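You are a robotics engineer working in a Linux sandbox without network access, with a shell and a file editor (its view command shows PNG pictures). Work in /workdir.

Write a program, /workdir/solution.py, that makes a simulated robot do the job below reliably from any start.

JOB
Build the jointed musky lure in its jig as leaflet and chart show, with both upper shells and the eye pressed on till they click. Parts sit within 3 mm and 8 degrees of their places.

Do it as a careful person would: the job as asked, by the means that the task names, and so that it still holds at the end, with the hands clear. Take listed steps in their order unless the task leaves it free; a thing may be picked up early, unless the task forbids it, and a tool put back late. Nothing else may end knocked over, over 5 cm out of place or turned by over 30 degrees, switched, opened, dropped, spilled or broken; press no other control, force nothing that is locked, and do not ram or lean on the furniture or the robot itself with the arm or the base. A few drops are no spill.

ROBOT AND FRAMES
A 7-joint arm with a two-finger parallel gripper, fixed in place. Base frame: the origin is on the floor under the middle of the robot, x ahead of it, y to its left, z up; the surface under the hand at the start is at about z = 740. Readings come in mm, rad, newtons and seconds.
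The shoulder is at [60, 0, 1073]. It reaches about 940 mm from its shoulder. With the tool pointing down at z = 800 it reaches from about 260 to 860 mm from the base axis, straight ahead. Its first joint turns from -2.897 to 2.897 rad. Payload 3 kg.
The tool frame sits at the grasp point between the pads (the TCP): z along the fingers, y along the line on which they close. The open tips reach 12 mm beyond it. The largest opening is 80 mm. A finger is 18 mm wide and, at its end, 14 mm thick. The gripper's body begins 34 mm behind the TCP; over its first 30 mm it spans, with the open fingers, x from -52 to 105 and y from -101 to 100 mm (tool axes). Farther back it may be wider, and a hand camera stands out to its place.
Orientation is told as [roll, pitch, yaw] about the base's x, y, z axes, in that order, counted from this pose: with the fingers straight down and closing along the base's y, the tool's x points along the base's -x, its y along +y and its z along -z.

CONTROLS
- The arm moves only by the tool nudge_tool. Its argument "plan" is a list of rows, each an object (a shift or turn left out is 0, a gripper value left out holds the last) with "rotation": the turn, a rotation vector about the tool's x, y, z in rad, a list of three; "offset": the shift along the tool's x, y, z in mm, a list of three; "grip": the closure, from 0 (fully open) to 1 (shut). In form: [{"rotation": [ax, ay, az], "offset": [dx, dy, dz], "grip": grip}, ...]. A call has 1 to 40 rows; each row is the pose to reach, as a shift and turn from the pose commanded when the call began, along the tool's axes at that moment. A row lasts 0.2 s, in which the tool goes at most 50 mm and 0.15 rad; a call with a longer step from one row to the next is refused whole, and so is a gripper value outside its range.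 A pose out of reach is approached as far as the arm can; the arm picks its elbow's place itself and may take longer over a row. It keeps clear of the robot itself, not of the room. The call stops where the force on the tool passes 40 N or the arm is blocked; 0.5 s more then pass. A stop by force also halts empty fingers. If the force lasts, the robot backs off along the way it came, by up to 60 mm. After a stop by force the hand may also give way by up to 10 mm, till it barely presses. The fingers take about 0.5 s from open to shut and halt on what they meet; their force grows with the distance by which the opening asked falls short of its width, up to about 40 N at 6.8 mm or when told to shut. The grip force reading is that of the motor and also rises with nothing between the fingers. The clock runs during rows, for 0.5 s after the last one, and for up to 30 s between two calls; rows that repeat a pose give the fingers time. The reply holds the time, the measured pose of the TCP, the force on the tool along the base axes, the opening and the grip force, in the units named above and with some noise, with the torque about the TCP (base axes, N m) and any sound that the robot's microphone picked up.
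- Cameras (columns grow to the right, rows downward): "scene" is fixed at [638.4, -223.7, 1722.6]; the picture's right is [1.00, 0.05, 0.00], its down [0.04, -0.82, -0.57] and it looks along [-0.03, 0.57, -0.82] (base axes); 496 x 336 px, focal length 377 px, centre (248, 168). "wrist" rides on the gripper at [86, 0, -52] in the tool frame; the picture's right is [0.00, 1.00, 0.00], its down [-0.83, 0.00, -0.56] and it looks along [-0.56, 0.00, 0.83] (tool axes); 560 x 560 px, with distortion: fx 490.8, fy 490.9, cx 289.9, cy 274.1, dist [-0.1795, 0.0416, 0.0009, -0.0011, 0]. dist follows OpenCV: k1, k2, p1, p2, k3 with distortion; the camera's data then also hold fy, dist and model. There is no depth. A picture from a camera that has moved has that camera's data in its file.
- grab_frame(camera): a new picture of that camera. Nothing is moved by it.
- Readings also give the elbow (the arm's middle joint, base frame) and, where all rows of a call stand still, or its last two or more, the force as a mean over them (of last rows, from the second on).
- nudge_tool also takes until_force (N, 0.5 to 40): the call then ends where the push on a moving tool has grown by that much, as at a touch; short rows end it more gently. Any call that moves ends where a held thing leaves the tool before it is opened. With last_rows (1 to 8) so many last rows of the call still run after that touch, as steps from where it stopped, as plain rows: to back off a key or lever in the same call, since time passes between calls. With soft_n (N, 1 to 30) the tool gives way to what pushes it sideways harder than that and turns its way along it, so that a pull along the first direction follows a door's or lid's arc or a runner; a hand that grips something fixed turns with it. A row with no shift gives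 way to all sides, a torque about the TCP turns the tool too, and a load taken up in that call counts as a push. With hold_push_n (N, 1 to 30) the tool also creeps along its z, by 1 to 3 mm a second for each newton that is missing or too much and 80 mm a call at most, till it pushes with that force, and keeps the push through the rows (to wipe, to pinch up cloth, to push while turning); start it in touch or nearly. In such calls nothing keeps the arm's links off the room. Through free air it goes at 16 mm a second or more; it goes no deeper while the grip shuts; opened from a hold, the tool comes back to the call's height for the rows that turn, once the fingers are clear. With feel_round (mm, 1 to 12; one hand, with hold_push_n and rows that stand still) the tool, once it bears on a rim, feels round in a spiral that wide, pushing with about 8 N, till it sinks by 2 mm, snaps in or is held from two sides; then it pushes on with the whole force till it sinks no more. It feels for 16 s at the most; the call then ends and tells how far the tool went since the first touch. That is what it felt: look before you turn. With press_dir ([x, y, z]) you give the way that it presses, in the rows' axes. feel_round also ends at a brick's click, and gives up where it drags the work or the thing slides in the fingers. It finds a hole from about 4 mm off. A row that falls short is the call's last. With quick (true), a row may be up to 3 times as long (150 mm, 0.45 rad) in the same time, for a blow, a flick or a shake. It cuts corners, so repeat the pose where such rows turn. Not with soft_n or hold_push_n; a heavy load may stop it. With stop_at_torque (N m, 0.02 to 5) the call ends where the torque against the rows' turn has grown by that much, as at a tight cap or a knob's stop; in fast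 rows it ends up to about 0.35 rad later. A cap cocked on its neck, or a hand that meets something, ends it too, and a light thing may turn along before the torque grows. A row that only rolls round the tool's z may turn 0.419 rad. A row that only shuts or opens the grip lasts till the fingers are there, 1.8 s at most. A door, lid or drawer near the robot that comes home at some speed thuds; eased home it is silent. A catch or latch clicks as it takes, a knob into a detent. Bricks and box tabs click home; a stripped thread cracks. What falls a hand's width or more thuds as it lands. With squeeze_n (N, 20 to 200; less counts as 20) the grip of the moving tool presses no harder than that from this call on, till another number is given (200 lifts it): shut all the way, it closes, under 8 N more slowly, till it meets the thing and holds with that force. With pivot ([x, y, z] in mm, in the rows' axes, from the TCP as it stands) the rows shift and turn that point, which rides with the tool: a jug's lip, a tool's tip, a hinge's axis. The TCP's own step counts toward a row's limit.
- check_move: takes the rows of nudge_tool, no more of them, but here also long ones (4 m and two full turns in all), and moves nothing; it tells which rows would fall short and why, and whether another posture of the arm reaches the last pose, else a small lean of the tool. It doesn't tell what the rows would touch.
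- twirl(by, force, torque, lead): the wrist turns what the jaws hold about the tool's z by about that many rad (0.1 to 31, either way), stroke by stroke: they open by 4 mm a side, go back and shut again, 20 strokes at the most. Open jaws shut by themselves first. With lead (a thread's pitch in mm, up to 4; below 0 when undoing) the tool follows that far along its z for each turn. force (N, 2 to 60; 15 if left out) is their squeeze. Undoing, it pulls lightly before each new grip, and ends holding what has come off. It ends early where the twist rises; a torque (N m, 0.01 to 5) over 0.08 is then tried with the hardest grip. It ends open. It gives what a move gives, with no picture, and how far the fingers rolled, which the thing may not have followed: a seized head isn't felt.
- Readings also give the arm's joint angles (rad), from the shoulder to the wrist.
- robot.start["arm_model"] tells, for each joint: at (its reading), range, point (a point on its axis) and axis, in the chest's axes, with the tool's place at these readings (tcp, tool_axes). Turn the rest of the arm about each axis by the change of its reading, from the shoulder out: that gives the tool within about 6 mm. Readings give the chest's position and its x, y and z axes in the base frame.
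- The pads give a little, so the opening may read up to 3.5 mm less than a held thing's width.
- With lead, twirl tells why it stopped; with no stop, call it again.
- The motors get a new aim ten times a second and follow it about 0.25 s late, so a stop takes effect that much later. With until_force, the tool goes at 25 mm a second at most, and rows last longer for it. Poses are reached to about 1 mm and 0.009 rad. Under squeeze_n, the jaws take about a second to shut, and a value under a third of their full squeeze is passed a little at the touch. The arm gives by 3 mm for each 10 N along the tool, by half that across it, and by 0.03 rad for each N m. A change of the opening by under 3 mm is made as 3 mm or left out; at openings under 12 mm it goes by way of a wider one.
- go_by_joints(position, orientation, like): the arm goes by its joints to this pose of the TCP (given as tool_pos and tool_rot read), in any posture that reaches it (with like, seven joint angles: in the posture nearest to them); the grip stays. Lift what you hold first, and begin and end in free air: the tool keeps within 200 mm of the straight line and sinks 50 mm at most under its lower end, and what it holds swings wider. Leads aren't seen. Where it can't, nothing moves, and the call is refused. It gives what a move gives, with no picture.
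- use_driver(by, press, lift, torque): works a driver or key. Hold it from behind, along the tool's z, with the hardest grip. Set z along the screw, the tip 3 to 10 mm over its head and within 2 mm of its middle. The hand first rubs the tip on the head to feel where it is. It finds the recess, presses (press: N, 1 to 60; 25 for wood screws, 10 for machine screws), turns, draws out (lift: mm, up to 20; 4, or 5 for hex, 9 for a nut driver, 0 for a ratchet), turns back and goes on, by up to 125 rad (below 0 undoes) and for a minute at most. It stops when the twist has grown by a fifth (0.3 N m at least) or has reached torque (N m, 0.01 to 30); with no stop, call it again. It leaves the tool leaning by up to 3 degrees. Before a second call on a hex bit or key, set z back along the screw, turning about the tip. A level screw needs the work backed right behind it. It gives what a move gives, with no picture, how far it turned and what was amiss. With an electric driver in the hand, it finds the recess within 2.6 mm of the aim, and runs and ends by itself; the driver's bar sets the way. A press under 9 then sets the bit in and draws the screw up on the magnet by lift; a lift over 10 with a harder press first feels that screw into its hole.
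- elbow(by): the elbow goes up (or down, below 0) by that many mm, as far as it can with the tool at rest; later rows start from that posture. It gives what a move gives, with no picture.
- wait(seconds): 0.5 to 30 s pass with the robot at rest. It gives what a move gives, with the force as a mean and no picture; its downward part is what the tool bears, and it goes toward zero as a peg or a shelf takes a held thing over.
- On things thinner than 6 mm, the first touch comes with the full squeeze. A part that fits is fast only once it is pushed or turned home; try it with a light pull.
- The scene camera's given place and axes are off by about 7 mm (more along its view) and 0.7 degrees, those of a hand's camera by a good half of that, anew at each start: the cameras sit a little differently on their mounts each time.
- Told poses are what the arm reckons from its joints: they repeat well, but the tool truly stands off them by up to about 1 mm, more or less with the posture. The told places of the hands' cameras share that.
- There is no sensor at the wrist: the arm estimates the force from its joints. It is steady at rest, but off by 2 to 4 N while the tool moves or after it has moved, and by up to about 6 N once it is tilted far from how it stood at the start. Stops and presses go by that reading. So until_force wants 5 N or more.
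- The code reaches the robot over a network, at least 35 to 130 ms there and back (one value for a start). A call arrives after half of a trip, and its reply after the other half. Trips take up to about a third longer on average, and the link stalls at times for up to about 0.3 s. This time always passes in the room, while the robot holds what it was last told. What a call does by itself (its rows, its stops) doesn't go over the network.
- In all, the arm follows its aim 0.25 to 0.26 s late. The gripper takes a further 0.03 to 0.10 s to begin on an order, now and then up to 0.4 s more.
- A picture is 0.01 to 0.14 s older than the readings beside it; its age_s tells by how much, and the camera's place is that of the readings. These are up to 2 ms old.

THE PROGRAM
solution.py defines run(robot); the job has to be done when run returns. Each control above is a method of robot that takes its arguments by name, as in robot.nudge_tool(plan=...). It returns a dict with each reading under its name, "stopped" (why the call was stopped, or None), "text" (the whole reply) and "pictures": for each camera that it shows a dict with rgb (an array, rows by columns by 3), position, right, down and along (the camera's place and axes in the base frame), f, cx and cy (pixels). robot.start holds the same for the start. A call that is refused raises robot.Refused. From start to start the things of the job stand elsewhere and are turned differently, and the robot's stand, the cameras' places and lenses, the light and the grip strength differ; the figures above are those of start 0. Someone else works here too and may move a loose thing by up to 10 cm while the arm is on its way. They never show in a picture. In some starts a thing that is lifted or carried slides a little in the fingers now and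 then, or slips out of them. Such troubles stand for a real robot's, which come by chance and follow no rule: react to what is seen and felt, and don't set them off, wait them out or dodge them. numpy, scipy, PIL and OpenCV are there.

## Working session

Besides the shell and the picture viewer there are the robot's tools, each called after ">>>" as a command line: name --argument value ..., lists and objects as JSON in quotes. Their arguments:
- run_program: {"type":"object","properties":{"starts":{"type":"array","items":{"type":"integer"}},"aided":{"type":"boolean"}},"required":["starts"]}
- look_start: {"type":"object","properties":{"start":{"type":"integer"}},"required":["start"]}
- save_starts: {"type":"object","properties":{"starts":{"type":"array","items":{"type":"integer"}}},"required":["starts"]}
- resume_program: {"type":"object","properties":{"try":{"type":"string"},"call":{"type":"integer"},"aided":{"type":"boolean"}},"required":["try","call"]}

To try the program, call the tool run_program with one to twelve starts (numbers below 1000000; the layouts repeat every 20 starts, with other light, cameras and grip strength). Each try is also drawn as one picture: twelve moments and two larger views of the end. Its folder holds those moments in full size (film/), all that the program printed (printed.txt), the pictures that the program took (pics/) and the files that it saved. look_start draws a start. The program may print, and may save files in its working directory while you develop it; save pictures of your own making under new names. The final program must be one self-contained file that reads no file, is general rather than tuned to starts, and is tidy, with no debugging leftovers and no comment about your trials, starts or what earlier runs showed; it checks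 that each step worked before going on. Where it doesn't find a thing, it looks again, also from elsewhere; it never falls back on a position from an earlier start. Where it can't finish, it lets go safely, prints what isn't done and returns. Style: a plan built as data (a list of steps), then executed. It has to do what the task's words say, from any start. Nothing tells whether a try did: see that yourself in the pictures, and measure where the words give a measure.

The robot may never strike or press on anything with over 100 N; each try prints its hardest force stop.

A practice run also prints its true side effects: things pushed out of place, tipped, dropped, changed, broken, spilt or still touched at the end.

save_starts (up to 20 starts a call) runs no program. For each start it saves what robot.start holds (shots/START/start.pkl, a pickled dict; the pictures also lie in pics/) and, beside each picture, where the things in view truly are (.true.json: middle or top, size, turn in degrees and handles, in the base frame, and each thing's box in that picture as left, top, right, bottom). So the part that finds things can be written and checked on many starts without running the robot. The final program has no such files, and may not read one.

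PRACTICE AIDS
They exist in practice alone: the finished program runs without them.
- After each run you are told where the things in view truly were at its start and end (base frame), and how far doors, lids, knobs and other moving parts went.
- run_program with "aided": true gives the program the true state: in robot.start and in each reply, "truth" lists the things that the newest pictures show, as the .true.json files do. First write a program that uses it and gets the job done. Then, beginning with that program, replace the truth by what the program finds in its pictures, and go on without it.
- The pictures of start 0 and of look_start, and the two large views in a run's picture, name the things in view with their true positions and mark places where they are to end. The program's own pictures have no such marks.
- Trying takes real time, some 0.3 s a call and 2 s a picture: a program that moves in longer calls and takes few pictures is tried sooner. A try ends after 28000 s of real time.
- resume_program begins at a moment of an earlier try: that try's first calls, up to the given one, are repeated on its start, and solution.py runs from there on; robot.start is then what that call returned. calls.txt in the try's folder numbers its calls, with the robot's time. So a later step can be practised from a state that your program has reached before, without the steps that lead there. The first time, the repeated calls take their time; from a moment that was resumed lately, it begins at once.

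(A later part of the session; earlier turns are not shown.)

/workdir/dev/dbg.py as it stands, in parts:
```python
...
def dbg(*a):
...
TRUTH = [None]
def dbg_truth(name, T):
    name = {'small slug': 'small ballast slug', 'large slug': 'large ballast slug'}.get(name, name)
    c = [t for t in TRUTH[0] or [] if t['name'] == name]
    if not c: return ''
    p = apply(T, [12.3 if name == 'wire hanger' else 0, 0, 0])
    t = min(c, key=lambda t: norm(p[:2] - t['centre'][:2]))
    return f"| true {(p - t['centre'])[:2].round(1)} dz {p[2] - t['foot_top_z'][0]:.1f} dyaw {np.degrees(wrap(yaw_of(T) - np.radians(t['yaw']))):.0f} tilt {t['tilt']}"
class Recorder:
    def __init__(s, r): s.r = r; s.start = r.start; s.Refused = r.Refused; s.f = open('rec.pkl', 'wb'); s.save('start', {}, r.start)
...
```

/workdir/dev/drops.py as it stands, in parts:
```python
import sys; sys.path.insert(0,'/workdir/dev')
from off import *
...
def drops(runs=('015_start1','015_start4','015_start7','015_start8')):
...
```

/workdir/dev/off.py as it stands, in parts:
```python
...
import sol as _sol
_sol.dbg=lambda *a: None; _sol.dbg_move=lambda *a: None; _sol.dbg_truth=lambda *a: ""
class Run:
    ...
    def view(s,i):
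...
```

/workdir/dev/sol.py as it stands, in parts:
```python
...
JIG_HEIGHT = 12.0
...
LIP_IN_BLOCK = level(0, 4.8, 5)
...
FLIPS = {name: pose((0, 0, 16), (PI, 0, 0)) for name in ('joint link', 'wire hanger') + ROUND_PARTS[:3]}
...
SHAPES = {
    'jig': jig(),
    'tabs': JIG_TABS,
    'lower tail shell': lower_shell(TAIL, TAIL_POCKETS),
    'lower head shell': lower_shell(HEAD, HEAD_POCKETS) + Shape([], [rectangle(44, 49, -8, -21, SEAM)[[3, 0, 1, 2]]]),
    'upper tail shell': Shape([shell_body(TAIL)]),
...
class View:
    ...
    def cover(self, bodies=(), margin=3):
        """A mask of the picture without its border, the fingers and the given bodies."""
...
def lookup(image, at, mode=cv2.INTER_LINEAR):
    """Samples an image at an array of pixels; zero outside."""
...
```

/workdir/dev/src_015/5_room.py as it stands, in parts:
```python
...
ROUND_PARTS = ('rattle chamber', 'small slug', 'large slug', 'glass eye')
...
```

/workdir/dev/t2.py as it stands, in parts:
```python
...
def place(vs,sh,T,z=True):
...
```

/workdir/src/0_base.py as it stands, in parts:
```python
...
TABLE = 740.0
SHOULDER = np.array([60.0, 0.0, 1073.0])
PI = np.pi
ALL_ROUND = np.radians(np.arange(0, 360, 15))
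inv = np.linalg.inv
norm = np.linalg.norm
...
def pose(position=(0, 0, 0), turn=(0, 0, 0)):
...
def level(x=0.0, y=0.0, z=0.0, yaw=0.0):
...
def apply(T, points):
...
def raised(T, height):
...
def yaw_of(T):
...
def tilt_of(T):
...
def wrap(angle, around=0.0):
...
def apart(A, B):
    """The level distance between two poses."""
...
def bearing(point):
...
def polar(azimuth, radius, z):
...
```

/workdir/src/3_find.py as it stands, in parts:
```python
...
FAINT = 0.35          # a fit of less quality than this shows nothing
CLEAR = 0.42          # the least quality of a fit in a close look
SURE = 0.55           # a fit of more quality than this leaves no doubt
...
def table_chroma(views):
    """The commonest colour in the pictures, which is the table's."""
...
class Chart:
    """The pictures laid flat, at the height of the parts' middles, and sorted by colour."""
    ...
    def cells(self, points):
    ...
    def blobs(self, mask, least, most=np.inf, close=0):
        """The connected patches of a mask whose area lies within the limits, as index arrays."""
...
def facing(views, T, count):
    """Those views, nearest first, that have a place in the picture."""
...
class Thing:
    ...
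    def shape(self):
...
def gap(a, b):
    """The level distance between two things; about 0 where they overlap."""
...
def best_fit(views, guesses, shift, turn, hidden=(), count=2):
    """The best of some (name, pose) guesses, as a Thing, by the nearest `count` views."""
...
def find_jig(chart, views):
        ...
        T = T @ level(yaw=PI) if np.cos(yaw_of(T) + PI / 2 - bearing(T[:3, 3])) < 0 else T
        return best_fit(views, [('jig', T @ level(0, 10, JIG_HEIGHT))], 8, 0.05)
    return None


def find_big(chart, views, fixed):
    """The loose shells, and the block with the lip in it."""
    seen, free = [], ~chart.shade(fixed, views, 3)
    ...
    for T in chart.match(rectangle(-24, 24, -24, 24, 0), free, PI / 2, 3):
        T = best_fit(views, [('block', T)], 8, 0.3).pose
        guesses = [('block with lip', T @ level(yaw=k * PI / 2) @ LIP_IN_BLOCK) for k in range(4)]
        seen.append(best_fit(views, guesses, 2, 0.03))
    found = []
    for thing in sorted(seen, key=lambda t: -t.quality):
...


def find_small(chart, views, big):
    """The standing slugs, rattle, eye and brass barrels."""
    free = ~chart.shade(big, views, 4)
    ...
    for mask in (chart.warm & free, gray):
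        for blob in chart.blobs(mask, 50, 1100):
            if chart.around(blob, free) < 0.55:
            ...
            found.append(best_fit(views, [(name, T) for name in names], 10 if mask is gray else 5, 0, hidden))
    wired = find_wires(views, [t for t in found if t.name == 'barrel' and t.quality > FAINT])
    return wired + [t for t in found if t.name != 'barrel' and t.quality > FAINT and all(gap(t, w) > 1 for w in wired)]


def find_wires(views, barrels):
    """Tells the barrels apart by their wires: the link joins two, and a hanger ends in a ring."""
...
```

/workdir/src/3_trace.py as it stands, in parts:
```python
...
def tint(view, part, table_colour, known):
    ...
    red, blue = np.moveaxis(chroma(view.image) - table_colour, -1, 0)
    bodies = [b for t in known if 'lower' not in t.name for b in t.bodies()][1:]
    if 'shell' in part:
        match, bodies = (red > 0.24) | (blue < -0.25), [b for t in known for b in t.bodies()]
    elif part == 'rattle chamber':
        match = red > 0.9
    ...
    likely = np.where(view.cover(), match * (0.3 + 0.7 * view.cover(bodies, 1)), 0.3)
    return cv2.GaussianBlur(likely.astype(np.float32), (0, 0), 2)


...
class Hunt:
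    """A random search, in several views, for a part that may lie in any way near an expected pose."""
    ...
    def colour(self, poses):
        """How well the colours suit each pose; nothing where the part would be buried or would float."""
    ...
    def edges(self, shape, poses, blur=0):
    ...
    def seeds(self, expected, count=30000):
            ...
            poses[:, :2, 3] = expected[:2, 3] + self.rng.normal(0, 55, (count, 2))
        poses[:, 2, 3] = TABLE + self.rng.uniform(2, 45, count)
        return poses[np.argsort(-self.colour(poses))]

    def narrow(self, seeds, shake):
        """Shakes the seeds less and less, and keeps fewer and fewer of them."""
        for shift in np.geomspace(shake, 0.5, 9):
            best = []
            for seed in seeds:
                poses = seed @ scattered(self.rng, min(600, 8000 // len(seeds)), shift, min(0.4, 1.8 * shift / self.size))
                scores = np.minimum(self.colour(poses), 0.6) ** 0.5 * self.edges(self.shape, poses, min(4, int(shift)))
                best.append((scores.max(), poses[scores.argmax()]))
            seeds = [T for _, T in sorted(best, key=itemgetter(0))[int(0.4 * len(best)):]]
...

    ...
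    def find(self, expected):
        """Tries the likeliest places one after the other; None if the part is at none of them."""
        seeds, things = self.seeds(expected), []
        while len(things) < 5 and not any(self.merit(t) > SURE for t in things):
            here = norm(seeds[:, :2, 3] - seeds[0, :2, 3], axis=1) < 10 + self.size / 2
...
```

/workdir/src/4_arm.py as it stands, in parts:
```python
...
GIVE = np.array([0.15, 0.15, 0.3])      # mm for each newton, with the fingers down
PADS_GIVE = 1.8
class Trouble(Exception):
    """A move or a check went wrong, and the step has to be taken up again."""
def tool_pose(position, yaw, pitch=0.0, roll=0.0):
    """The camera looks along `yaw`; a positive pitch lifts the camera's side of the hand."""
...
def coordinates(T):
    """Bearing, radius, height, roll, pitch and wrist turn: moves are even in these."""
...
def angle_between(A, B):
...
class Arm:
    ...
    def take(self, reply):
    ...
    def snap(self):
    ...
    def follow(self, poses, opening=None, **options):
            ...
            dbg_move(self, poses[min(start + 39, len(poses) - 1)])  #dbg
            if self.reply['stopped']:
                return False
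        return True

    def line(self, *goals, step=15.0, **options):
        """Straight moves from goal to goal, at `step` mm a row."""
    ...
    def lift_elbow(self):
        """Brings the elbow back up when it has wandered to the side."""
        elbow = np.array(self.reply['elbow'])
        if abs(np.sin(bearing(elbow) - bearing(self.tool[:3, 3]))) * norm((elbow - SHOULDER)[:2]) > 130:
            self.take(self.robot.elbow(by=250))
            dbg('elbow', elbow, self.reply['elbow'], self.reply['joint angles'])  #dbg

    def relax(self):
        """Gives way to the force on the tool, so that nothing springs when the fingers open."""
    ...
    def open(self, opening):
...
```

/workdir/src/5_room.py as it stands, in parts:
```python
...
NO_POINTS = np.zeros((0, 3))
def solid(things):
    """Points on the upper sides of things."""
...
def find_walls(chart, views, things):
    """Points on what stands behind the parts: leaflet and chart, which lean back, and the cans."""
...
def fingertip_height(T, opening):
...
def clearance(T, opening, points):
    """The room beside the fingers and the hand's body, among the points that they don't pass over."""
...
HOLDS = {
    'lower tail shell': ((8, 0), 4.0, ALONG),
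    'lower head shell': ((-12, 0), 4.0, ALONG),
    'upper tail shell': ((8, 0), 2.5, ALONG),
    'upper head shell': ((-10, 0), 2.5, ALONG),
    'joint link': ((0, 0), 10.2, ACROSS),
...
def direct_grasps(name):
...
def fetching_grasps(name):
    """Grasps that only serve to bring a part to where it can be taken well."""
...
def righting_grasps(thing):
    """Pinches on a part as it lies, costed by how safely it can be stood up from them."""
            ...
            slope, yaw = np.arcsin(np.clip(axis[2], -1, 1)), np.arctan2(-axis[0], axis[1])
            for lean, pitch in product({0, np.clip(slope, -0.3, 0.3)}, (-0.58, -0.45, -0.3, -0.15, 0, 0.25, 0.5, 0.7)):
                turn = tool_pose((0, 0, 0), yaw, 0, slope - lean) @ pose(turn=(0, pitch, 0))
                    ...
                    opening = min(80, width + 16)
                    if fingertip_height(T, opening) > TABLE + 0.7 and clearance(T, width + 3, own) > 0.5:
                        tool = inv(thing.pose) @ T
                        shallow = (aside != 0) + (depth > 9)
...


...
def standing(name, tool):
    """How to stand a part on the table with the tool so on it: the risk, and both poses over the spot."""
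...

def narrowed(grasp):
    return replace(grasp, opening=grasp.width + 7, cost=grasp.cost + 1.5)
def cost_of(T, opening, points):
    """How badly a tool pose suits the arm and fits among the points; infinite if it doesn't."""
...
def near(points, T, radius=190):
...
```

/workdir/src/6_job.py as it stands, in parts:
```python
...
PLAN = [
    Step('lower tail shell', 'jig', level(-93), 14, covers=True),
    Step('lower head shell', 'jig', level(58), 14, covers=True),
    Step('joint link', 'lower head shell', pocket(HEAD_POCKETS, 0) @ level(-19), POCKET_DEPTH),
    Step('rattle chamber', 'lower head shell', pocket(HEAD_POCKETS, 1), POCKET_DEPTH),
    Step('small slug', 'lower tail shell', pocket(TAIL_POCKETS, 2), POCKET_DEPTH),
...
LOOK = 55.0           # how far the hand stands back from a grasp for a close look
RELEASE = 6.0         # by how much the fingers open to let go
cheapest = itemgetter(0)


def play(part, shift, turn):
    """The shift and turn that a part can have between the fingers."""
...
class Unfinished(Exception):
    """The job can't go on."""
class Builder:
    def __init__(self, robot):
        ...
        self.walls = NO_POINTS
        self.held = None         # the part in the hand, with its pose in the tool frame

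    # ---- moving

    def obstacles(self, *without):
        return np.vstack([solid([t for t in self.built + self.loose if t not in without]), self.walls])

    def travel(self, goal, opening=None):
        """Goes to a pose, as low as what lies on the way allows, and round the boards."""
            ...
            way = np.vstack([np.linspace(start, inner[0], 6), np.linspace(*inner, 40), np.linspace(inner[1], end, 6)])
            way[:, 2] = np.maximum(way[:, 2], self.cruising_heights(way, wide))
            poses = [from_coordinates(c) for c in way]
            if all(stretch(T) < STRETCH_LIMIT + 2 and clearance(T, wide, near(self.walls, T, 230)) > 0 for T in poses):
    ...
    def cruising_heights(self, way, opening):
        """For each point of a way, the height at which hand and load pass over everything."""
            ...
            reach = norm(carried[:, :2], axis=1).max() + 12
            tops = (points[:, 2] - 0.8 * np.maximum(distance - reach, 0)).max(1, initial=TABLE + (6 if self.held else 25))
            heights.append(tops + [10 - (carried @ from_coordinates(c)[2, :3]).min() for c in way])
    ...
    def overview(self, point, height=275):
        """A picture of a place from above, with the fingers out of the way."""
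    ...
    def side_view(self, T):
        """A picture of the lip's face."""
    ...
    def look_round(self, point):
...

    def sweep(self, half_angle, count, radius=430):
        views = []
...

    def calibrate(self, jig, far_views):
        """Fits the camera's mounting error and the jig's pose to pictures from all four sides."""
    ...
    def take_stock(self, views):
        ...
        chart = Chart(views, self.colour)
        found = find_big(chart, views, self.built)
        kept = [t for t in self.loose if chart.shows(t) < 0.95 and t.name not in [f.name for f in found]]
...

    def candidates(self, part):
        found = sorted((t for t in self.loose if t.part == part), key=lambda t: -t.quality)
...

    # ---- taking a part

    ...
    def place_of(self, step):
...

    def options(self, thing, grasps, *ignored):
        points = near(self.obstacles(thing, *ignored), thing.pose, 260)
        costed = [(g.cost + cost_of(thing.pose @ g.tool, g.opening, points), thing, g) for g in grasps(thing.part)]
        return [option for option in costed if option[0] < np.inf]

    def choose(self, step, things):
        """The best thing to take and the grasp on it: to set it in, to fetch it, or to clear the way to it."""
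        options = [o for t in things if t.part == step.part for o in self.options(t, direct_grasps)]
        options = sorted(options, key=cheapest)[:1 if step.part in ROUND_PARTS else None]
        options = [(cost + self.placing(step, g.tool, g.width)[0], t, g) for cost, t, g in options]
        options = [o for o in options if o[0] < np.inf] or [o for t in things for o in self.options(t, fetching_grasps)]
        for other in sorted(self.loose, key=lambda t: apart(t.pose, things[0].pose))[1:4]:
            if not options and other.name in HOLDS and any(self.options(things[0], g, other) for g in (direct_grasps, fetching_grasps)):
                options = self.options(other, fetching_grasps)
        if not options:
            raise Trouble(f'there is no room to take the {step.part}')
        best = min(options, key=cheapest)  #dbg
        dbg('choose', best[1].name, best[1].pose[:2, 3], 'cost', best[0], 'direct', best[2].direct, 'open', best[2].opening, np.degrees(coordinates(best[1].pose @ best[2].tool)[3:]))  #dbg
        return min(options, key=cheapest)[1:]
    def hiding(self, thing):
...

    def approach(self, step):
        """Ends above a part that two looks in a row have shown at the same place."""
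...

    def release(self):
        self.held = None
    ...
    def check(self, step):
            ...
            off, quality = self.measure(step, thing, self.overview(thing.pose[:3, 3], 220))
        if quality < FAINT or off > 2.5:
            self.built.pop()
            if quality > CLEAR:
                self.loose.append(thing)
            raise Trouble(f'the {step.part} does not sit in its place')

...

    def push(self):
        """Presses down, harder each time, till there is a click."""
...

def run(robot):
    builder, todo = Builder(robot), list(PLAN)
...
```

```bash
cd /workdir && python3 - <<'E'
p='src/3_trace.py'; s=open(p).read()
old=s[s.index("    if 'shell' in part:\n        match"):s.index("    elif part == 'rattle chamber':")]
new='''    if 'lower' in part:
        match, bodies = (red > 0.24) | (blue < -0.25), [b for t in known for b in t.bodies()]
    elif 'upper' in part:
        match = blue < -0.42
'''
s=s.replace(old,new)
old=s[s.index("        poses[:, 2, 3] = TABLE + self.rng.uniform(2, 45, count)"):s.index("    def narrow(")]
new='''        poses[:, 2, 3] = TABLE + self.rng.uniform(2, 45, count)
        poses = poses[np.argsort(-self.colour(poses))]
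        if 'shell' in self.part:
            poses = np.vstack([[expected @ inv(self.centred)], poses[:5000]])
            poses = poses[np.argsort(-self.score(poses, 4))]
        return poses

    def score(self, poses, blur):
        return np.minimum(self.colour(poses), 0.6) ** 0.5 * self.edges(self.shape, poses, blur)

'''
s=s.replace(old,new)
s=s.replace("scores = np.minimum(self.colour(poses), 0.6) ** 0.5 * self.edges(self.shape, poses, min(4, int(shift)))","scores = self.score(poses, min(4, int(shift)))")
s=s.replace("while len(things) < 5 and not","while len(things) < 5 and len(seeds) and not")
open(p,'w').write(s)

p='src/5_room.py'; s=open(p).read()
s=s.replace("product({0, np.clip(slope, -0.3, 0.3)}, (","product({0, np.clip(slope, -0.3, 0.3), np.clip(slope, -0.6, 0.6)}, (")
s=s.replace('''def narrowed(grasp):''','''def indirect_grasps(thing):
    tilt = tilt_of(thing.pose)
    return (fetching_grasps(thing.part) if tilt < 0.45 else []) + (righting_grasps(thing) if thing.fallen else [])


def narrowed(grasp):''')
open(p,'w').write(s)

p='src/4_arm.py'; s=open(p).read()
s=s.replace('''            if self.reply['stopped']:
                return False
''','''            if 'left the tool' in str(self.reply['stopped']):
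                raise Trouble('the part has slipped from the fingers')
            if self.reply['stopped']:
                return False
''')
s=s.replace('''        elbow = np.array(self.reply['elbow'])
        if abs(np.sin(bearing(elbow) - bearing(self.tool[:3, 3]))) * norm((elbow - SHOULDER)[:2]) > 130:
            self.take(self.robot.elbow(by=250))
''','''        elbow = np.array(self.reply['elbow'])
        if abs(np.sin(bearing(elbow) - bearing(self.tool[:3, 3]))) * norm((elbow - SHOULDER)[:2]) > 130:
            self.take(self.robot.elbow(by=250))
''')
open(p,'w').write(s)

p='src/3_find.py'; s=open(p).read()
s=s.replace('''def find_big(chart, views, fixed):
    """The loose shells, and the block with the lip in it."""''','''def find_big(chart, views, fixed, lip_in_block):
    """The loose shells and the lip's block."""''')
s=s.replace('''        T = best_fit(views, [('block', T)], 8, 0.3).pose
        guesses = [('block with lip', T @ level(yaw=k * PI / 2) @ LIP_IN_BLOCK) for k in range(4)]
        seen.append(best_fit(views, guesses, 2, 0.03))
''','''        block = best_fit(views, [('block', T)], 8, 0.3)
        guesses = [('block with lip', block.pose @ level(yaw=k * PI / 2) @ LIP_IN_BLOCK) for k in range(4)]
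        seen.append(best_fit(views, guesses, 2, 0.03) if lip_in_block else block)
''')
s=s.replace("chart.blobs(mask, 50, 1100)","chart.blobs(mask, 50, 1900 if mask is gray else 1100)")
s=s.replace('''    wired = find_wires(views, [t for t in found if t.name == 'barrel' and t.quality > FAINT])
    return wired + [t for t in found if t.name != 'barrel' and t.quality > FAINT and all(gap(t, w) > 1 for w in wired)]''',
'''    wired = find_wires(views, [t for t in found if t.name == 'barrel'])
    return wired + [t for t in found if t.name != 'barrel' and all(gap(t, w) > 1 for w in wired)]''')
s=s.replace('''    """The standing slugs, rattle, eye and brass barrels."""''','''    """The slugs, rattle, eye and brass barrels, as if they stood; one that lies fits poorly."""''')
open(p,'w').write(s)

p='src/6_job.py'; s=open(p).read()
s=s.replace('''RELEASE = 6.0 ''','''RELEASE = 6.0 ''')
s=s.replace('''cheapest = itemgetter(0)
''','''ARCS = [(0.9, 7, 430, 0), (0.9, 6, 420, 0.3), (1.05, 9, 600, 0.15)]   # half angle, pictures, radius and pitch of a sweep
cheapest = itemgetter(0)
''')
s=s.replace('''        self.held = None         # the part in the hand, with its pose in the tool frame
''','''        self.held = None         # the part in the hand, with its pose in the tool frame
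        self.width = 0.0         # its width between the fingers
        self.source = None       # where it was picked up
        self.lost = None         # a part that has to be found again, with its likeliest pose
        self.lip_in_block = True
        self.clicks = 0          # the clicks heard before the present step
''')
s=s.replace('''            way[:, 2] = np.maximum(way[:, 2], self.cruising_heights(way, wide))
''','''            way[:, 2] = np.maximum(way[:, 2].min() if self.held else way[:, 2], self.cruising_heights(way, wide))
''')
s=s.replace("initial=TABLE + (6 if self.held else 25))","initial=TABLE + (14 if self.held else 25))")
old=s[s.index("    def sweep("):s.index("    def calibrate(")]
new='''    def sweep(self, half_angle, count, radius, pitch):
        views = []
        azimuths = self.middle + np.linspace(-half_angle, half_angle, count)
        for azimuth in azimuths[::-1] if bearing(self.arm.tool[:3, 3]) > self.middle else azimuths:
            self.travel(tool_pose(polar(azimuth, radius, TABLE + 275), azimuth, pitch), 80)
            views.append(self.arm.snap())
        return views

    # ---- learning the table

    def survey(self):
        """Finds the jig, calibrates the camera on it, and notes parts and boards."""
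        views, arcs = [], list(ARCS)
        while not self.built:
            if not arcs:
                raise Unfinished('the jig is not to be seen')
            views += self.sweep(*arcs.pop(0))
            self.colour = table_chroma(views)
            self.built = find_jig(Chart(views, self.colour), views)
        jig = self.built[0]
        self.calibrate(jig, facing(views, jig.pose, 3))
        self.built.append(Thing('tabs', jig.pose))
        self.chart = self.take_stock(views)
        while arcs and any(len(self.candidates(step.part)) < self.wanted(step.part) for step in PLAN):
            views += self.sweep(*arcs.pop(0))
            self.chart = self.take_stock(views)
        self.walls = find_walls(self.chart, views, self.built + self.loose)

'''
s=s.replace(old,new)
s=s.replace("found = find_big(chart, views, self.built)","found = find_big(chart, views, self.built, self.lip_in_block)")
old=s[s.index("    def candidates("):s.index("    # ---- taking a part")]
new='''    def wanted(self, part):
        return sum(step.part == part for step in PLAN) - sum(t.name == part for t in self.built)

    def candidates(self, part):
        found = sorted((t for t in self.loose if t.part == part and t.quality > FAINT), key=lambda t: -t.quality)
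        return found[:self.wanted(part)]

    def miss(self, thing):
        """Notes that a part isn't where it was thought to be."""
        self.loose = [t for t in self.loose if t is not thing]
        self.lost = thing

    def search(self, part, expected=None):
        """Finds a missing part, however it lies: where it is expected, then all over the table."""
        known = [t for t in self.loose if t.part != part and (expected is not None or t.quality > SURE)]
        known += self.candidates(part)[:self.wanted(part) - 1]
        origin, tried = self.built[0].pose if expected is None else expected, []
        for arc in [None] * (expected is not None) + ARCS:
            self.take_stock(self.sweep(*arc) if arc else [self.overview(expected[:3, 3])])
            new = [t for t in self.loose if not any(k.name == t.name and apart(k.pose, t.pose) < 8 for k in known)]
            suspects = [t for t in new if t.part == part or t.quality < SURE]
            places = [(apart(t.pose, origin) + 120 * (t.part != part), t) for t in suspects]
            for _, suspect in sorted(places + [(115, Thing(part, origin, 0))] * (not arc), key=cheapest)[:3]:
                if suspect.name == 'block with lip':
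                    return suspect
                if all(apart(suspect.pose, T) > 30 for T in tried):
                    tried.append(suspect.pose)
                    thing = self.inspect(part, suspect, [t for t in self.loose if t not in suspects])
                    if thing:
                        return thing
        if not self.candidates(part):
            raise Unfinished(f'the {part} is not to be seen')
        return self.candidates(part)[0]

    def inspect(self, part, suspect, others):
        """Looks at a place from all round; the part, if it lies there."""
        views = self.look_round(apply(suspect.pose, suspect.shape.middle))
        thing = Hunt(views, part, self.colour, self.built + others).find(suspect.pose) if len(views) > 1 else None
        dbg('inspect', part, suspect.name, suspect.pose[:3, 3], suspect.quality, len(views), '->', thing and (thing.pose[:3, 3], round(thing.quality, 2), round(np.degrees(tilt_of(thing.pose))), thing.fallen, dbg_truth(part, thing.pose)))  #dbg
        dbg_hunt(part, suspect.pose, len(views), self.built + others)  #dbg
        if not thing and suspect.part == part and suspect.quality > SURE:
            return suspect
        if thing:
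            self.loose = [t for t in self.loose if t in others or gap(t, thing) > 1] + [thing]
        return thing

'''
s=s.replace(old,new)
old=s[s.index("    def options("):s.index("        if not options:\n            raise Trouble(f'there is no room")]
new='''    def options(self, thing, grasps, *ignored):
        points = near(self.obstacles(thing, *ignored), thing.pose, 260)
        costed = [(g.cost + cost_of(thing.pose @ g.tool, g.opening, points), thing, g) for g in grasps]
        return [option for option in costed if option[0] < np.inf]

    def choose(self, step, things):
        """The best thing to take and the grasp on it: to set it in, to fetch it, or to clear the way to it."""
        options = [o for t in things if t.part == step.part and not t.fallen for o in self.options(t, direct_grasps(t.part))]
        options = sorted(options, key=cheapest)[:1 if step.part in ROUND_PARTS else None]
        options = [(cost + self.placing(step, g.tool, g.width)[0], t, g) for cost, t, g in options]
        options = [o for o in options if o[0] < np.inf] or [o for t in things for o in self.options(t, indirect_grasps(t))]
        if not options:
            first = things[0]
            grasps = indirect_grasps(first) + direct_grasps(first.part) * (not first.fallen)
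            for other in sorted(self.loose, key=lambda t: apart(t.pose, first.pose))[1:4]:
                if not options and other.name in HOLDS and self.options(first, grasps, other):
                    options = self.options(other, indirect_grasps(other))
'''
s=s.replace(old,new)
old=s[s.index("    def approach("):s.index("    def release(")]
new='''    def approach(self, step, thing):
        """Ends above a part that two looks in a row have shown at the same place."""
        faced = False
        for _ in range(6):
            thing, grasp = self.choose(step, [thing] if thing else self.candidates(step.part))
            sideways = thing.name == 'block with lip' and not faced
            if sideways:
                flipped = thing.pose @ inv(LIP_IN_BLOCK) @ level(yaw=PI) @ LIP_IN_BLOCK
                seen = best_fit([self.side_view(thing.pose)], [(thing.name, thing.pose), (thing.name, flipped)], 5, 0.1)
            else:
                self.travel(thing.pose @ grasp.tool @ pose((0, 0, -LOOK)), max(grasp.opening, 36))
                turn = 0 if thing.part in ROUND_PARTS else 0.06 if 'shell' in thing.part else 0.2
                shift, hidden = (3, []) if thing.fallen else (6, self.hiding(thing))
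                seen = best_fit([self.arm.snap()], [(thing.name, thing.pose)], shift, turn * (not thing.fallen), hidden)
            dbg('look', thing.name, seen.quality, 'moved', (seen.pose - thing.pose)[:2, 3], np.degrees(wrap(yaw_of(seen.pose) - yaw_of(thing.pose))), dbg_truth(thing.part, seen.pose))  #dbg
            if seen.quality < (FAINT if thing.fallen or thing.name == 'diving lip' else CLEAR):
                self.miss(thing)
                raise Trouble(f'the {thing.part} is not where it was')
            steady = apart(seen.pose, thing.pose) < 3.5 and angle_between(seen.pose, thing.pose) < 0.2
            thing.pose, faced = seen.pose, faced or sideways
            if steady and not sideways:
                return thing, grasp
        self.miss(thing)
        raise Trouble(f'the {thing.part} does not lie still')

    def grip(self, thing, grasp):
        """Takes the part, sees how it sits in the fingers, and lifts it."""
        arm, goal = self.arm, thing.pose @ grasp.tool
        self.miss(thing)
        arm.line(goal @ pose((0, 0, -32)), opening=grasp.opening)
        arm.line(goal @ pose((0, 0, -20)), goal, step=5, until_force=10)
        if norm((arm.tool - goal)[:3, 3]) > 3:
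            raise Trouble('the fingers met something')
        arm.open(0)
        guess = arm.tool @ inv(grasp.tool)
        askew = 0 if grasp.direct or 'shell' not in thing.part else abs(guess[:3, 0] @ arm.tool[:3, 1])
        seen = Thing(thing.part, guess)
        if not thing.fallen:
            seen = best_fit([arm.snap()], [(thing.part, level(*guess[:2, 3], thing.pose[2, 3], yaw_of(guess)))],
                            *play(thing.part, 3 + 25 * askew, 0.06 + 1.2 * askew))
        dbg('shut', arm.opening, grasp.width, seen.quality, (inv(arm.tool) @ (seen.pose - guess))[:3, 3], np.degrees(wrap(yaw_of(seen.pose) - yaw_of(guess))), dbg_truth(thing.part, seen.pose))  #dbg
        slack = 3.7 + grasp.width * (0.25 if thing.fallen else askew)
        if not max(1.5, grasp.width - slack) < arm.opening < grasp.width + 1.5 + 2 * thing.fallen or seen.quality < FAINT:
            arm.open(grasp.opening)
            raise Trouble(f'the {thing.part} is not in the fingers')
        if thing.name == 'block with lip':
            self.loose.append(Thing('block', thing.pose @ inv(LIP_IN_BLOCK)))
        self.lip_in_block &= thing.part != 'diving lip'
        self.held, self.width = Thing(thing.part, inv(arm.tool) @ seen.pose, seen.quality), arm.opening + PADS_GIVE
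        self.lost, self.source = None, seen.pose
        if not arm.line(raised(arm.tool, 20), step=7):
            raise Trouble('the lift was stopped')

    def free_spot(self, tool, part, shunned):
        """A place on the bare table for a tool and a part that stand so over it, far from the shunned things."""
        points, own = self.obstacles(), solid([Thing(self.held.name, part)])[::4]
        tree, now = cKDTree(points[:, :2]), self.arm.tool
        bare = cv2.distanceTransform(cv2.medianBlur(self.chart.table.astype(np.uint8), 15), cv2.DIST_L2, 3) * self.chart.cell

        def cost(spot):
            flat = apply(spot, own)
            room = min(tree.query(flat[:, :2])[0].min(), lookup(bare, self.chart.cells(flat)).min() + 5)
            if room < 12 or any(apart(spot, t.pose) < 220 for t in shunned):
                return 1000 - room
            return (min(cost_of(spot @ tool, self.width + RELEASE, near(points, spot)), 500)
                    + max(0, 45 - room) / 5 + apart(spot, now) / 80 + angle_between(spot @ tool, now) / 3)

        return min((level(*polar(self.middle + turn, radius, TABLE), coordinates(now)[[0, 5]].sum() + yaw)
                    for radius in range(420, 730, 30) for turn in np.linspace(-0.8, 0.8, 25) for yaw in ALL_ROUND[::3]), key=cost)

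    def set_down(self, shunned=()):
        """Stands the held part on the table."""
        risk, tool, part = standing(self.held.name, inv(self.held.pose))
        spot = self.free_spot(tool, part, shunned)
        dbg('set down', risk, spot[:2, 3], np.degrees(coordinates(spot @ tool)[3:]), (spot @ tool)[2, 3])  #dbg
        self.travel(raised(spot @ tool, 20))
        self.arm.line(raised(spot @ tool, -3), step=3, until_force=7)
        self.loose.append(Thing(self.held.name, spot @ part))
        self.release()

'''
s=s.replace(old,new)
s=s.replace('''        if quality < FAINT or off > 2.5:
            self.built.pop()
            if quality > CLEAR:
                self.loose.append(thing)
            raise''','''        if (quality < FAINT or off > 2.5) and not (step.click and self.clicked()):
            self.miss(self.built.pop())
            raise''')
old=s[s.index("    def push("):s.index("def run(")]
new='''    def clicked(self):
        return self.arm.clicks > self.clicks

    def push(self):
        """Presses down, harder each time, till there is a click."""
        for force in (22, 36):
            if not self.clicked():
                self.arm.line(raised(self.arm.tool, -force * GIVE[2] - 5), step=1.5, until_force=force)
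                self.arm.relax()

    def press_home(self, step):
        """Presses on a part that has not clicked in the fingers."""
        thing = self.built[-1]
        for x in (0, 25, -25) if step.covers else (0, 0):
            if not self.clicked():
                self.touch(apply(thing.pose, [x, 0, thing.shape.bodies[0][:, 2].max()]), press=True)
        if not self.clicked():
            self.miss(self.built.pop())
            self.misfit = True
            raise Trouble(f'the {step.part} does not click')

    # ---- the steps

    def sits(self, step, thing):
        """Whether a part that was lost has come to lie in its very place."""
        offset = inv(self.place_of(step)) @ thing.pose
        turn = 0 if step.part in ROUND_PARTS else wrap(2 * yaw_of(offset)) / 2 if step.part == 'joint link' else yaw_of(offset)
        return thing.part == step.part and norm(offset[:3, 3]) < 2.2 and max(tilt_of(offset), abs(turn)) < 0.1

    def attempt(self, step):
        """One go at a step; False if it only served to bring a part to where it can be taken."""
        thing = None
        self.arm.lift_elbow()
        if self.lost or not self.candidates(step.part):
            thing = self.search(self.lost.part, self.lost.pose) if self.lost else self.search(step.part)
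            self.lost = None
            if thing.part != step.part and not thing.fallen:
                return False
        if thing and self.sits(step, thing) and not step.click:
            self.loose.remove(thing)
            self.built.append(thing)
            return True
        thing, grasp = self.approach(step, thing)
        self.grip(thing, grasp)
        if not grasp.direct:
            self.set_down(self.candidates(step.part)[:1] if thing.part != step.part and not thing.fallen else ())
            if thing.fallen:
                self.miss(self.loose[-1])
            return False
        self.set_in(step)
        self.check(step)
        if step.click:
            self.press_home(step)
        return True

    def carry_out(self, step):
        self.clicks, troubled = self.arm.clicks, False
        for _ in range(14):
            try:
                if troubled:
                    self.free_hand()
                troubled = False
                if self.attempt(step):
                    return
            except Trouble as trouble:
                print(f'Trying again: {trouble}.')
                dbg('TROUBLE', trouble)  #dbg
                troubled = True
        raise Unfinished(f'the {step.part} could not be set in')

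    def free_hand(self):
        """Backs off after a trouble, and sets down what is still held."""
        arm = self.arm
        arm.line(raised(arm.tool, 25), step=8)
        if self.held and arm.opening < 0.4 * self.width:
            T = arm.tool @ self.held.pose
            back = self.source[:2, 3] - T[:2, 3]
            self.lost = Thing(self.held.name, level(*T[:2, 3] + back * min(1, 40 / (norm(back) + 1)), TABLE, yaw_of(T)))
            self.held = None
        if self.held:
            self.set_down()

    def withdraw(self):
        if self.held:
            self.free_hand()
        self.overview(self.built[0].pose[:3, 3] if self.built else self.arm.tool[:3, 3])


'''
s=s.replace(old,new).replace("            self.misfit = True\n","")
open(p,'w').write(s)
p='src/3_find.py'; s=open(p).read()
s=s.replace('''        return best_fit(views, [('jig', T @ level(0, 10, JIG_HEIGHT))], 8, 0.05)
    return None''','''        return [best_fit(views, [('jig', T @ level(0, 10, JIG_HEIGHT))], 8, 0.05)]
    return []''')
open(p,'w').write(s)
p='dev/dbg.py'; s=open(p).read()
s=s.replace("class Recorder:","""def dbg_hunt(part, guess, n, known):
    with open('hunts.pkl', 'ab') as f: pickle.dump((part, guess, n, len(REC), [(t.name, t.pose) for t in known]), f)
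class Recorder:""")
s=s.replace("c = [t for t in TRUTH[0] or [] if t['name'] == name]","c = [t for t in TRUTH[0] or [] if t['name'] == name]")
s=s.replace("""    p = apply(T, [12.3 if name == 'wire hanger' else 0, 0, 0])
""","""    p = apply(T, [12.3 if name == 'wire hanger' else 0, 0, 0])
    if tilt_of(T) > 0.1: p = apply(T, [12.3, 0, 8] if name == 'wire hanger' else SHAPES[name.replace(' ballast', '')].middle)
""")
open(p,'w').write(s)
p='dev/off.py'; s=open(p).read()
s=s.replace('_sol.dbg_truth=lambda *a: ""','_sol.dbg_truth=lambda *a: ""; _sol.dbg_hunt=lambda *a: None')
open(p,'w').write(s)
E
cat > dev/t30.py <<'E'
"""offline: rescue grasps on the deliberate drops (poses cached)"""
import sys; sys.path.insert(0,'/workdir/dev')
from drops import *
F='/workdir/dev/hunted.pkl'; C=pickle.load(open(F,'rb')) if os.path.exists(F) else {}
for n,(run,R,part,guess,idx,known,ts) in enumerate(drops()):
    if sys.argv[1:] and str(n) not in sys.argv[1:]: continue
    if n not in C:
        th=Hunt([R.view(i) for i in idx[1:]],part,R.colour,known).find(guess); C[n]=th and (th.pose,th.quality); pickle.dump(C,open(F,'wb'))
    if not C[n]: print(n,part,'none'); continue
    th=Thing(part,*C[n]); b=Builder.__new__(Builder); b.built=known; b.loose=[th]; b.walls=NO_POINTS
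    t0=time.time(); G=indirect_grasps(th); O=b.options(th,G)
    if not O: print(n,part,'tilt %.0f z %.0f'%(np.degrees(tilt_of(th.pose)),th.pose[2,3]),len(G),'no option'); continue
    c,_,g=min(O,key=cheapest); r,tool,P=standing(part,g.tool); T=th.pose@g.tool
    print(n,part,'q %.2f tilt %.0f z %.0f'%(th.quality,np.degrees(tilt_of(th.pose)),th.pose[2,3]),th.fallen,len(G),len(O),'cost %.1f risk %.1f w %.0f'%(c,r,g.width),'pick',np.degrees(coordinates(T)[3:5]).round(),'tip %.1f'%(fingertip_height(T,g.opening)-TABLE),'place %.0f z %.0f'%(np.degrees(np.arcsin(tool[2,0])),tool[2,3]),'left %.0f'%np.degrees(min(tilt_of(tool@inv(g.tool)),PI-tilt_of(tool@inv(g.tool)) if part in FLIPS else 9)),'%.1fs'%(time.time()-t0),flush=True)
E
python3 dev/t30.py
```

```text
0 upper tail shell q 0.83 tilt 22 z 748 True 2162 2 cost 13.1 risk 1.1 w 70 pick [13. 16.] tip 0.8 place 35 z 17 left 0 0.4s
1 large slug q 0.76 tilt 0 z 770 True 960 536 cost 1.0 risk 0.0 w 20 pick [-0. -0.] tip 41.2 place 0 z 23 left 0 0.2s
2 upper head shell q 0.63 tilt 14 z 749 True 1550 239 cost 3.0 risk 0.0 w 53 pick [-13.   4.] tip 2.1 place 0 z 14 left 0 0.4s
3 wire hanger q 0.63 tilt 16 z 742 True 376 92 cost 1.1 risk 0.3 w 12 pick [ 4. -5.] tip 2.1 place 10 z 15 left 0 0.2s
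4 glass eye q 0.87 tilt 1 z 770 True 480 42 cost 2.8 risk 0.8 w 15 pick [-1. 25.] tip 31.3 place 25 z 17 left 0 0.1s
5 diving lip tilt 69 z 745 0 no option
6 wire hanger none
7 large slug q 0.75 tilt 0 z 740 False 960 504 cost 0.0 risk 0.0 w 20 pick [0. 0.] tip 2.0 place 0 z 14 left 0 0.1s
8 upper tail shell q 0.84 tilt 15 z 754 True 2162 1529 cost 0.5 risk 0.0 w 36 pick [ 11. -10.] tip 6.9 place 0 z 14 left 0 0.4s
9 rattle chamber q 0.79 tilt 0 z 752 True 960 616 cost 0.0 risk 0.0 w 17 pick [-0.  0.] tip 14.2 place 0 z 14 left 0 0.2s
10 joint link q 0.72 tilt 0 z 740 False 1192 140 cost 0.8 risk 0.0 w 12 pick [0. 0.] tip 2.0 place 0 z 14 left 0 0.2s
11 large slug q 0.84 tilt 0 z 752 True 960 748 cost 0.0 risk 0.0 w 20 pick [-0. -0.] tip 13.8 place 0 z 14 left 0 0.2s
12 wire hanger tilt 88 z 758 0 no option
13 wire hanger tilt 90 z 758 0 no option
14 wire hanger q 0.72 tilt 0 z 740 False 376 88 cost 1.0 risk 0.0 w 12 pick [0. 0.] tip 11.2 place 0 z 23 left 0 0.1s
15 rattle chamber tilt 89 z 748 0 no option
16 small slug none
17 wire hanger tilt 89 z 758 0 no option
18 upper head shell q 0.73 tilt 19 z 763 True 1550 1222 cost 0.2 risk 0.0 w 54 pick [-18.   5.] tip 7.9 place 0 z 14 left 0 0.5s
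19 lower head shell q 0.79 tilt 5 z 753 True 1550 31 cost 8.2 risk 0.3 w 54 pick [-1. -5.] tip 12.7 place -10 z 15 left 0 0.5s
20 glass eye tilt 90 z 760 0 no option
21 upper tail shell tilt 39 z 768 0 no option
22 diving lip tilt 19 z 767 0 no option
23 wire hanger q 0.66 tilt 0 z 770 True 376 215 cost 1.1 risk 0.0 w 12 pick [0. 0.] tip 41.1 place 0 z 23 left 0 0.2s
24 diving lip tilt 88 z 753 2 no option
25 upper head shell q 0.80 tilt 17 z 748 True 1550 23 cost 8.2 risk 0.3 w 52 pick [-15.   1.] tip 1.2 place 10 z 15 left 0 0.2s
26 glass eye tilt 174 z 751 0 no option
27 large slug tilt 90 z 750 0 no option
28 upper tail shell q 0.56 tilt 13 z 751 True 2162 2001 cost 0.5 risk 0.0 w 36 pick [-13.  -2.] tip 3.6 place 0 z 14 left 0 0.4s
29 wire hanger tilt 89 z 745 0 no option
```

```bash
cd /workdir && python3 - <<'E'
p='src/3_trace.py'; s=open(p).read()
old=s[s.index("    bodies = [b for t in known if 'lower'"):s.index("    return cv2.GaussianBlur(likely")]
new='''    if 'shell' in part:
        match = blue < -0.42
    elif part == 'rattle chamber':
        match = red > 0.9
    elif part == 'diving lip' or 'slug' in part:
        match = (red + blue > 0.18) & (red - blue < 0.35)
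    else:
        match = (blue < -0.45) & (red > 0.1)
    wood = [b for t in known for b in t.bodies()[:1] if t.name == 'jig' or 'lower' in t.name]
    rest = [b for t in known for b in t.bodies()[t.name == 'jig' or 'lower' in t.name:]]
    likely = match * (0.3 + 0.7 * view.cover(rest, 1))
    if 'shell' in part:
        likely = np.maximum(likely, (red > 0.24) * (0.3 + 0.7 * view.cover(wood + rest, 1)))
    likely = np.where(view.cover(), likely, 0.3)
'''
s=s.replace(old,new); open(p,'w').write(s)
p='src/5_room.py'; s=open(p).read()
old=s[s.index("                    if fingertip_height(T, opening) > TABLE + 0.7 and"):s.index("                        tool = inv(thing.pose) @ T")]
new='''                    _, y, z = apply(inv(T), own).T
                    beside = own[(abs(y) > width / 2 + 3) | (z < -25)]
                    if fingertip_height(T, opening) > TABLE + 0.7 and clearance(T, opening, beside) > 1:
'''
s=s.replace(old,new); open(p,'w').write(s)
import pickle
C=pickle.load(open('dev/hunted.pkl','rb'))
for k in (28,21,19,18): del C[k]
pickle.dump(C,open('dev/hunted.pkl','wb'))
E
python3 dev/t30.py
```

```text
0 upper tail shell q 0.83 tilt 22 z 748 True 2162 2 cost 13.1 risk 1.1 w 70 pick [13. 16.] tip 0.8 place 35 z 17 left 0 0.4s
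1 large slug q 0.76 tilt 0 z 770 True 2688 1204 cost 0.7 risk 0.4 w 20 pick [-0. -9.] tip 34.8 place -9 z 18 left 0 0.6s
2 upper head shell q 0.63 tilt 14 z 749 True 2238 333 cost 3.0 risk 0.0 w 53 pick [-13.   4.] tip 2.1 place 0 z 14 left 0 0.6s
3 wire hanger q 0.63 tilt 16 z 742 True 2140 584 cost 0.3 risk 0.3 w 12 pick [ 0. -9.] tip 2.3 place 7 z 14 left 0 0.4s
4 glass eye q 0.87 tilt 1 z 770 True 1056 42 cost 2.8 risk 0.8 w 15 pick [-1. 25.] tip 31.3 place 25 z 17 left 0 0.2s
5 diving lip tilt 69 z 745 616 no option
6 wire hanger none
7 large slug q 0.75 tilt 0 z 740 False 960 504 cost 0.0 risk 0.0 w 20 pick [0. 0.] tip 2.0 place 0 z 14 left 0 0.1s
8 upper tail shell q 0.84 tilt 15 z 754 True 3992 2033 cost 0.5 risk 0.0 w 36 pick [ 11. -10.] tip 6.9 place 0 z 14 left 0 0.8s
9 rattle chamber q 0.79 tilt 0 z 752 True 2680 980 cost 0.0 risk 0.0 w 17 pick [-0.  0.] tip 14.2 place 0 z 14 left 0 0.5s
10 joint link q 0.72 tilt 0 z 740 False 1192 140 cost 0.8 risk 0.0 w 12 pick [0. 0.] tip 2.0 place 0 z 14 left 0 0.3s
11 large slug q 0.84 tilt 0 z 752 True 2680 1500 cost 0.0 risk 0.0 w 20 pick [-0. -0.] tip 13.8 place 0 z 14 left 0 0.5s
12 wire hanger q 0.65 tilt 88 z 758 True 1104 96 cost 8.4 risk 7.0 w 12 pick [-0. 14.] tip 13.3 place -33 z 20 left 40 0.3s
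13 wire hanger q 0.63 tilt 90 z 758 True 1020 108 cost 8.3 risk 7.3 w 12 pick [-0. 14.] tip 13.4 place -33 z 20 left 43 0.3s
14 wire hanger q 0.72 tilt 0 z 740 False 376 88 cost 1.0 risk 0.0 w 12 pick [0. 0.] tip 11.2 place 0 z 23 left 0 0.0s
15 rattle chamber q 0.75 tilt 89 z 748 True 744 356 cost 6.0 risk 5.5 w 17 pick [-0. -9.] tip 1.6 place 53 z 17 left 27 0.2s
16 small slug none
17 wire hanger tilt 89 z 758 744 no option
18 upper head shell q 0.73 tilt 19 z 763 True 2748 1293 cost 0.2 risk 0.0 w 54 pick [-18.   5.] tip 7.9 place 0 z 14 left 0 0.7s
19 lower head shell q 0.77 tilt 159 z 779 True 3360 360 cost 18.0 risk 15.9 w 53 pick [20. -8.] tip 5.1 place 80 z 101 left 95 0.9s
20 glass eye q 0.49 tilt 90 z 760 True 576 52 cost 7.4 risk 4.7 w 15 pick [  0. -17.] tip 13.1 place 52 z 17 left 21 0.1s
21 upper tail shell tilt 39 z 768 746 no option
22 diving lip q 0.71 tilt 19 z 767 True 4082 2454 cost 0.4 risk 0.3 w 48 pick [19.  0.] tip 17.9 place -3 z 18 left 0 0.9s
23 wire hanger q 0.66 tilt 0 z 770 True 4372 935 cost 1.1 risk 0.0 w 12 pick [0. 0.] tip 41.1 place 0 z 23 left 0 1.0s
24 diving lip tilt 88 z 753 1528 no option
25 upper head shell q 0.80 tilt 17 z 748 True 1670 39 cost 8.0 risk 2.9 w 53 pick [ 0. 14.] tip 2.2 place 10 z 22 left 18 0.3s
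26 glass eye tilt 174 z 751 208 no option
27 large slug q 0.63 tilt 90 z 750 True 888 22 cost 10.1 risk 2.7 w 20 pick [  0. -26.] tip 0.8 place 57 z 23 left 7 0.2s
28 upper tail shell q 0.82 tilt 179 z 758 True 3156 1502 cost 14.5 risk 14.0 w 34 pick [  1. -17.] tip 2.5 place 80 z 47 left 83 0.6s
29 wire hanger q 0.58 tilt 89 z 745 True 76 40 cost 7.6 risk 5.4 w 12 pick [ 0. -9.] tip 0.8 place 57 z 23 left 25 0.1s
```

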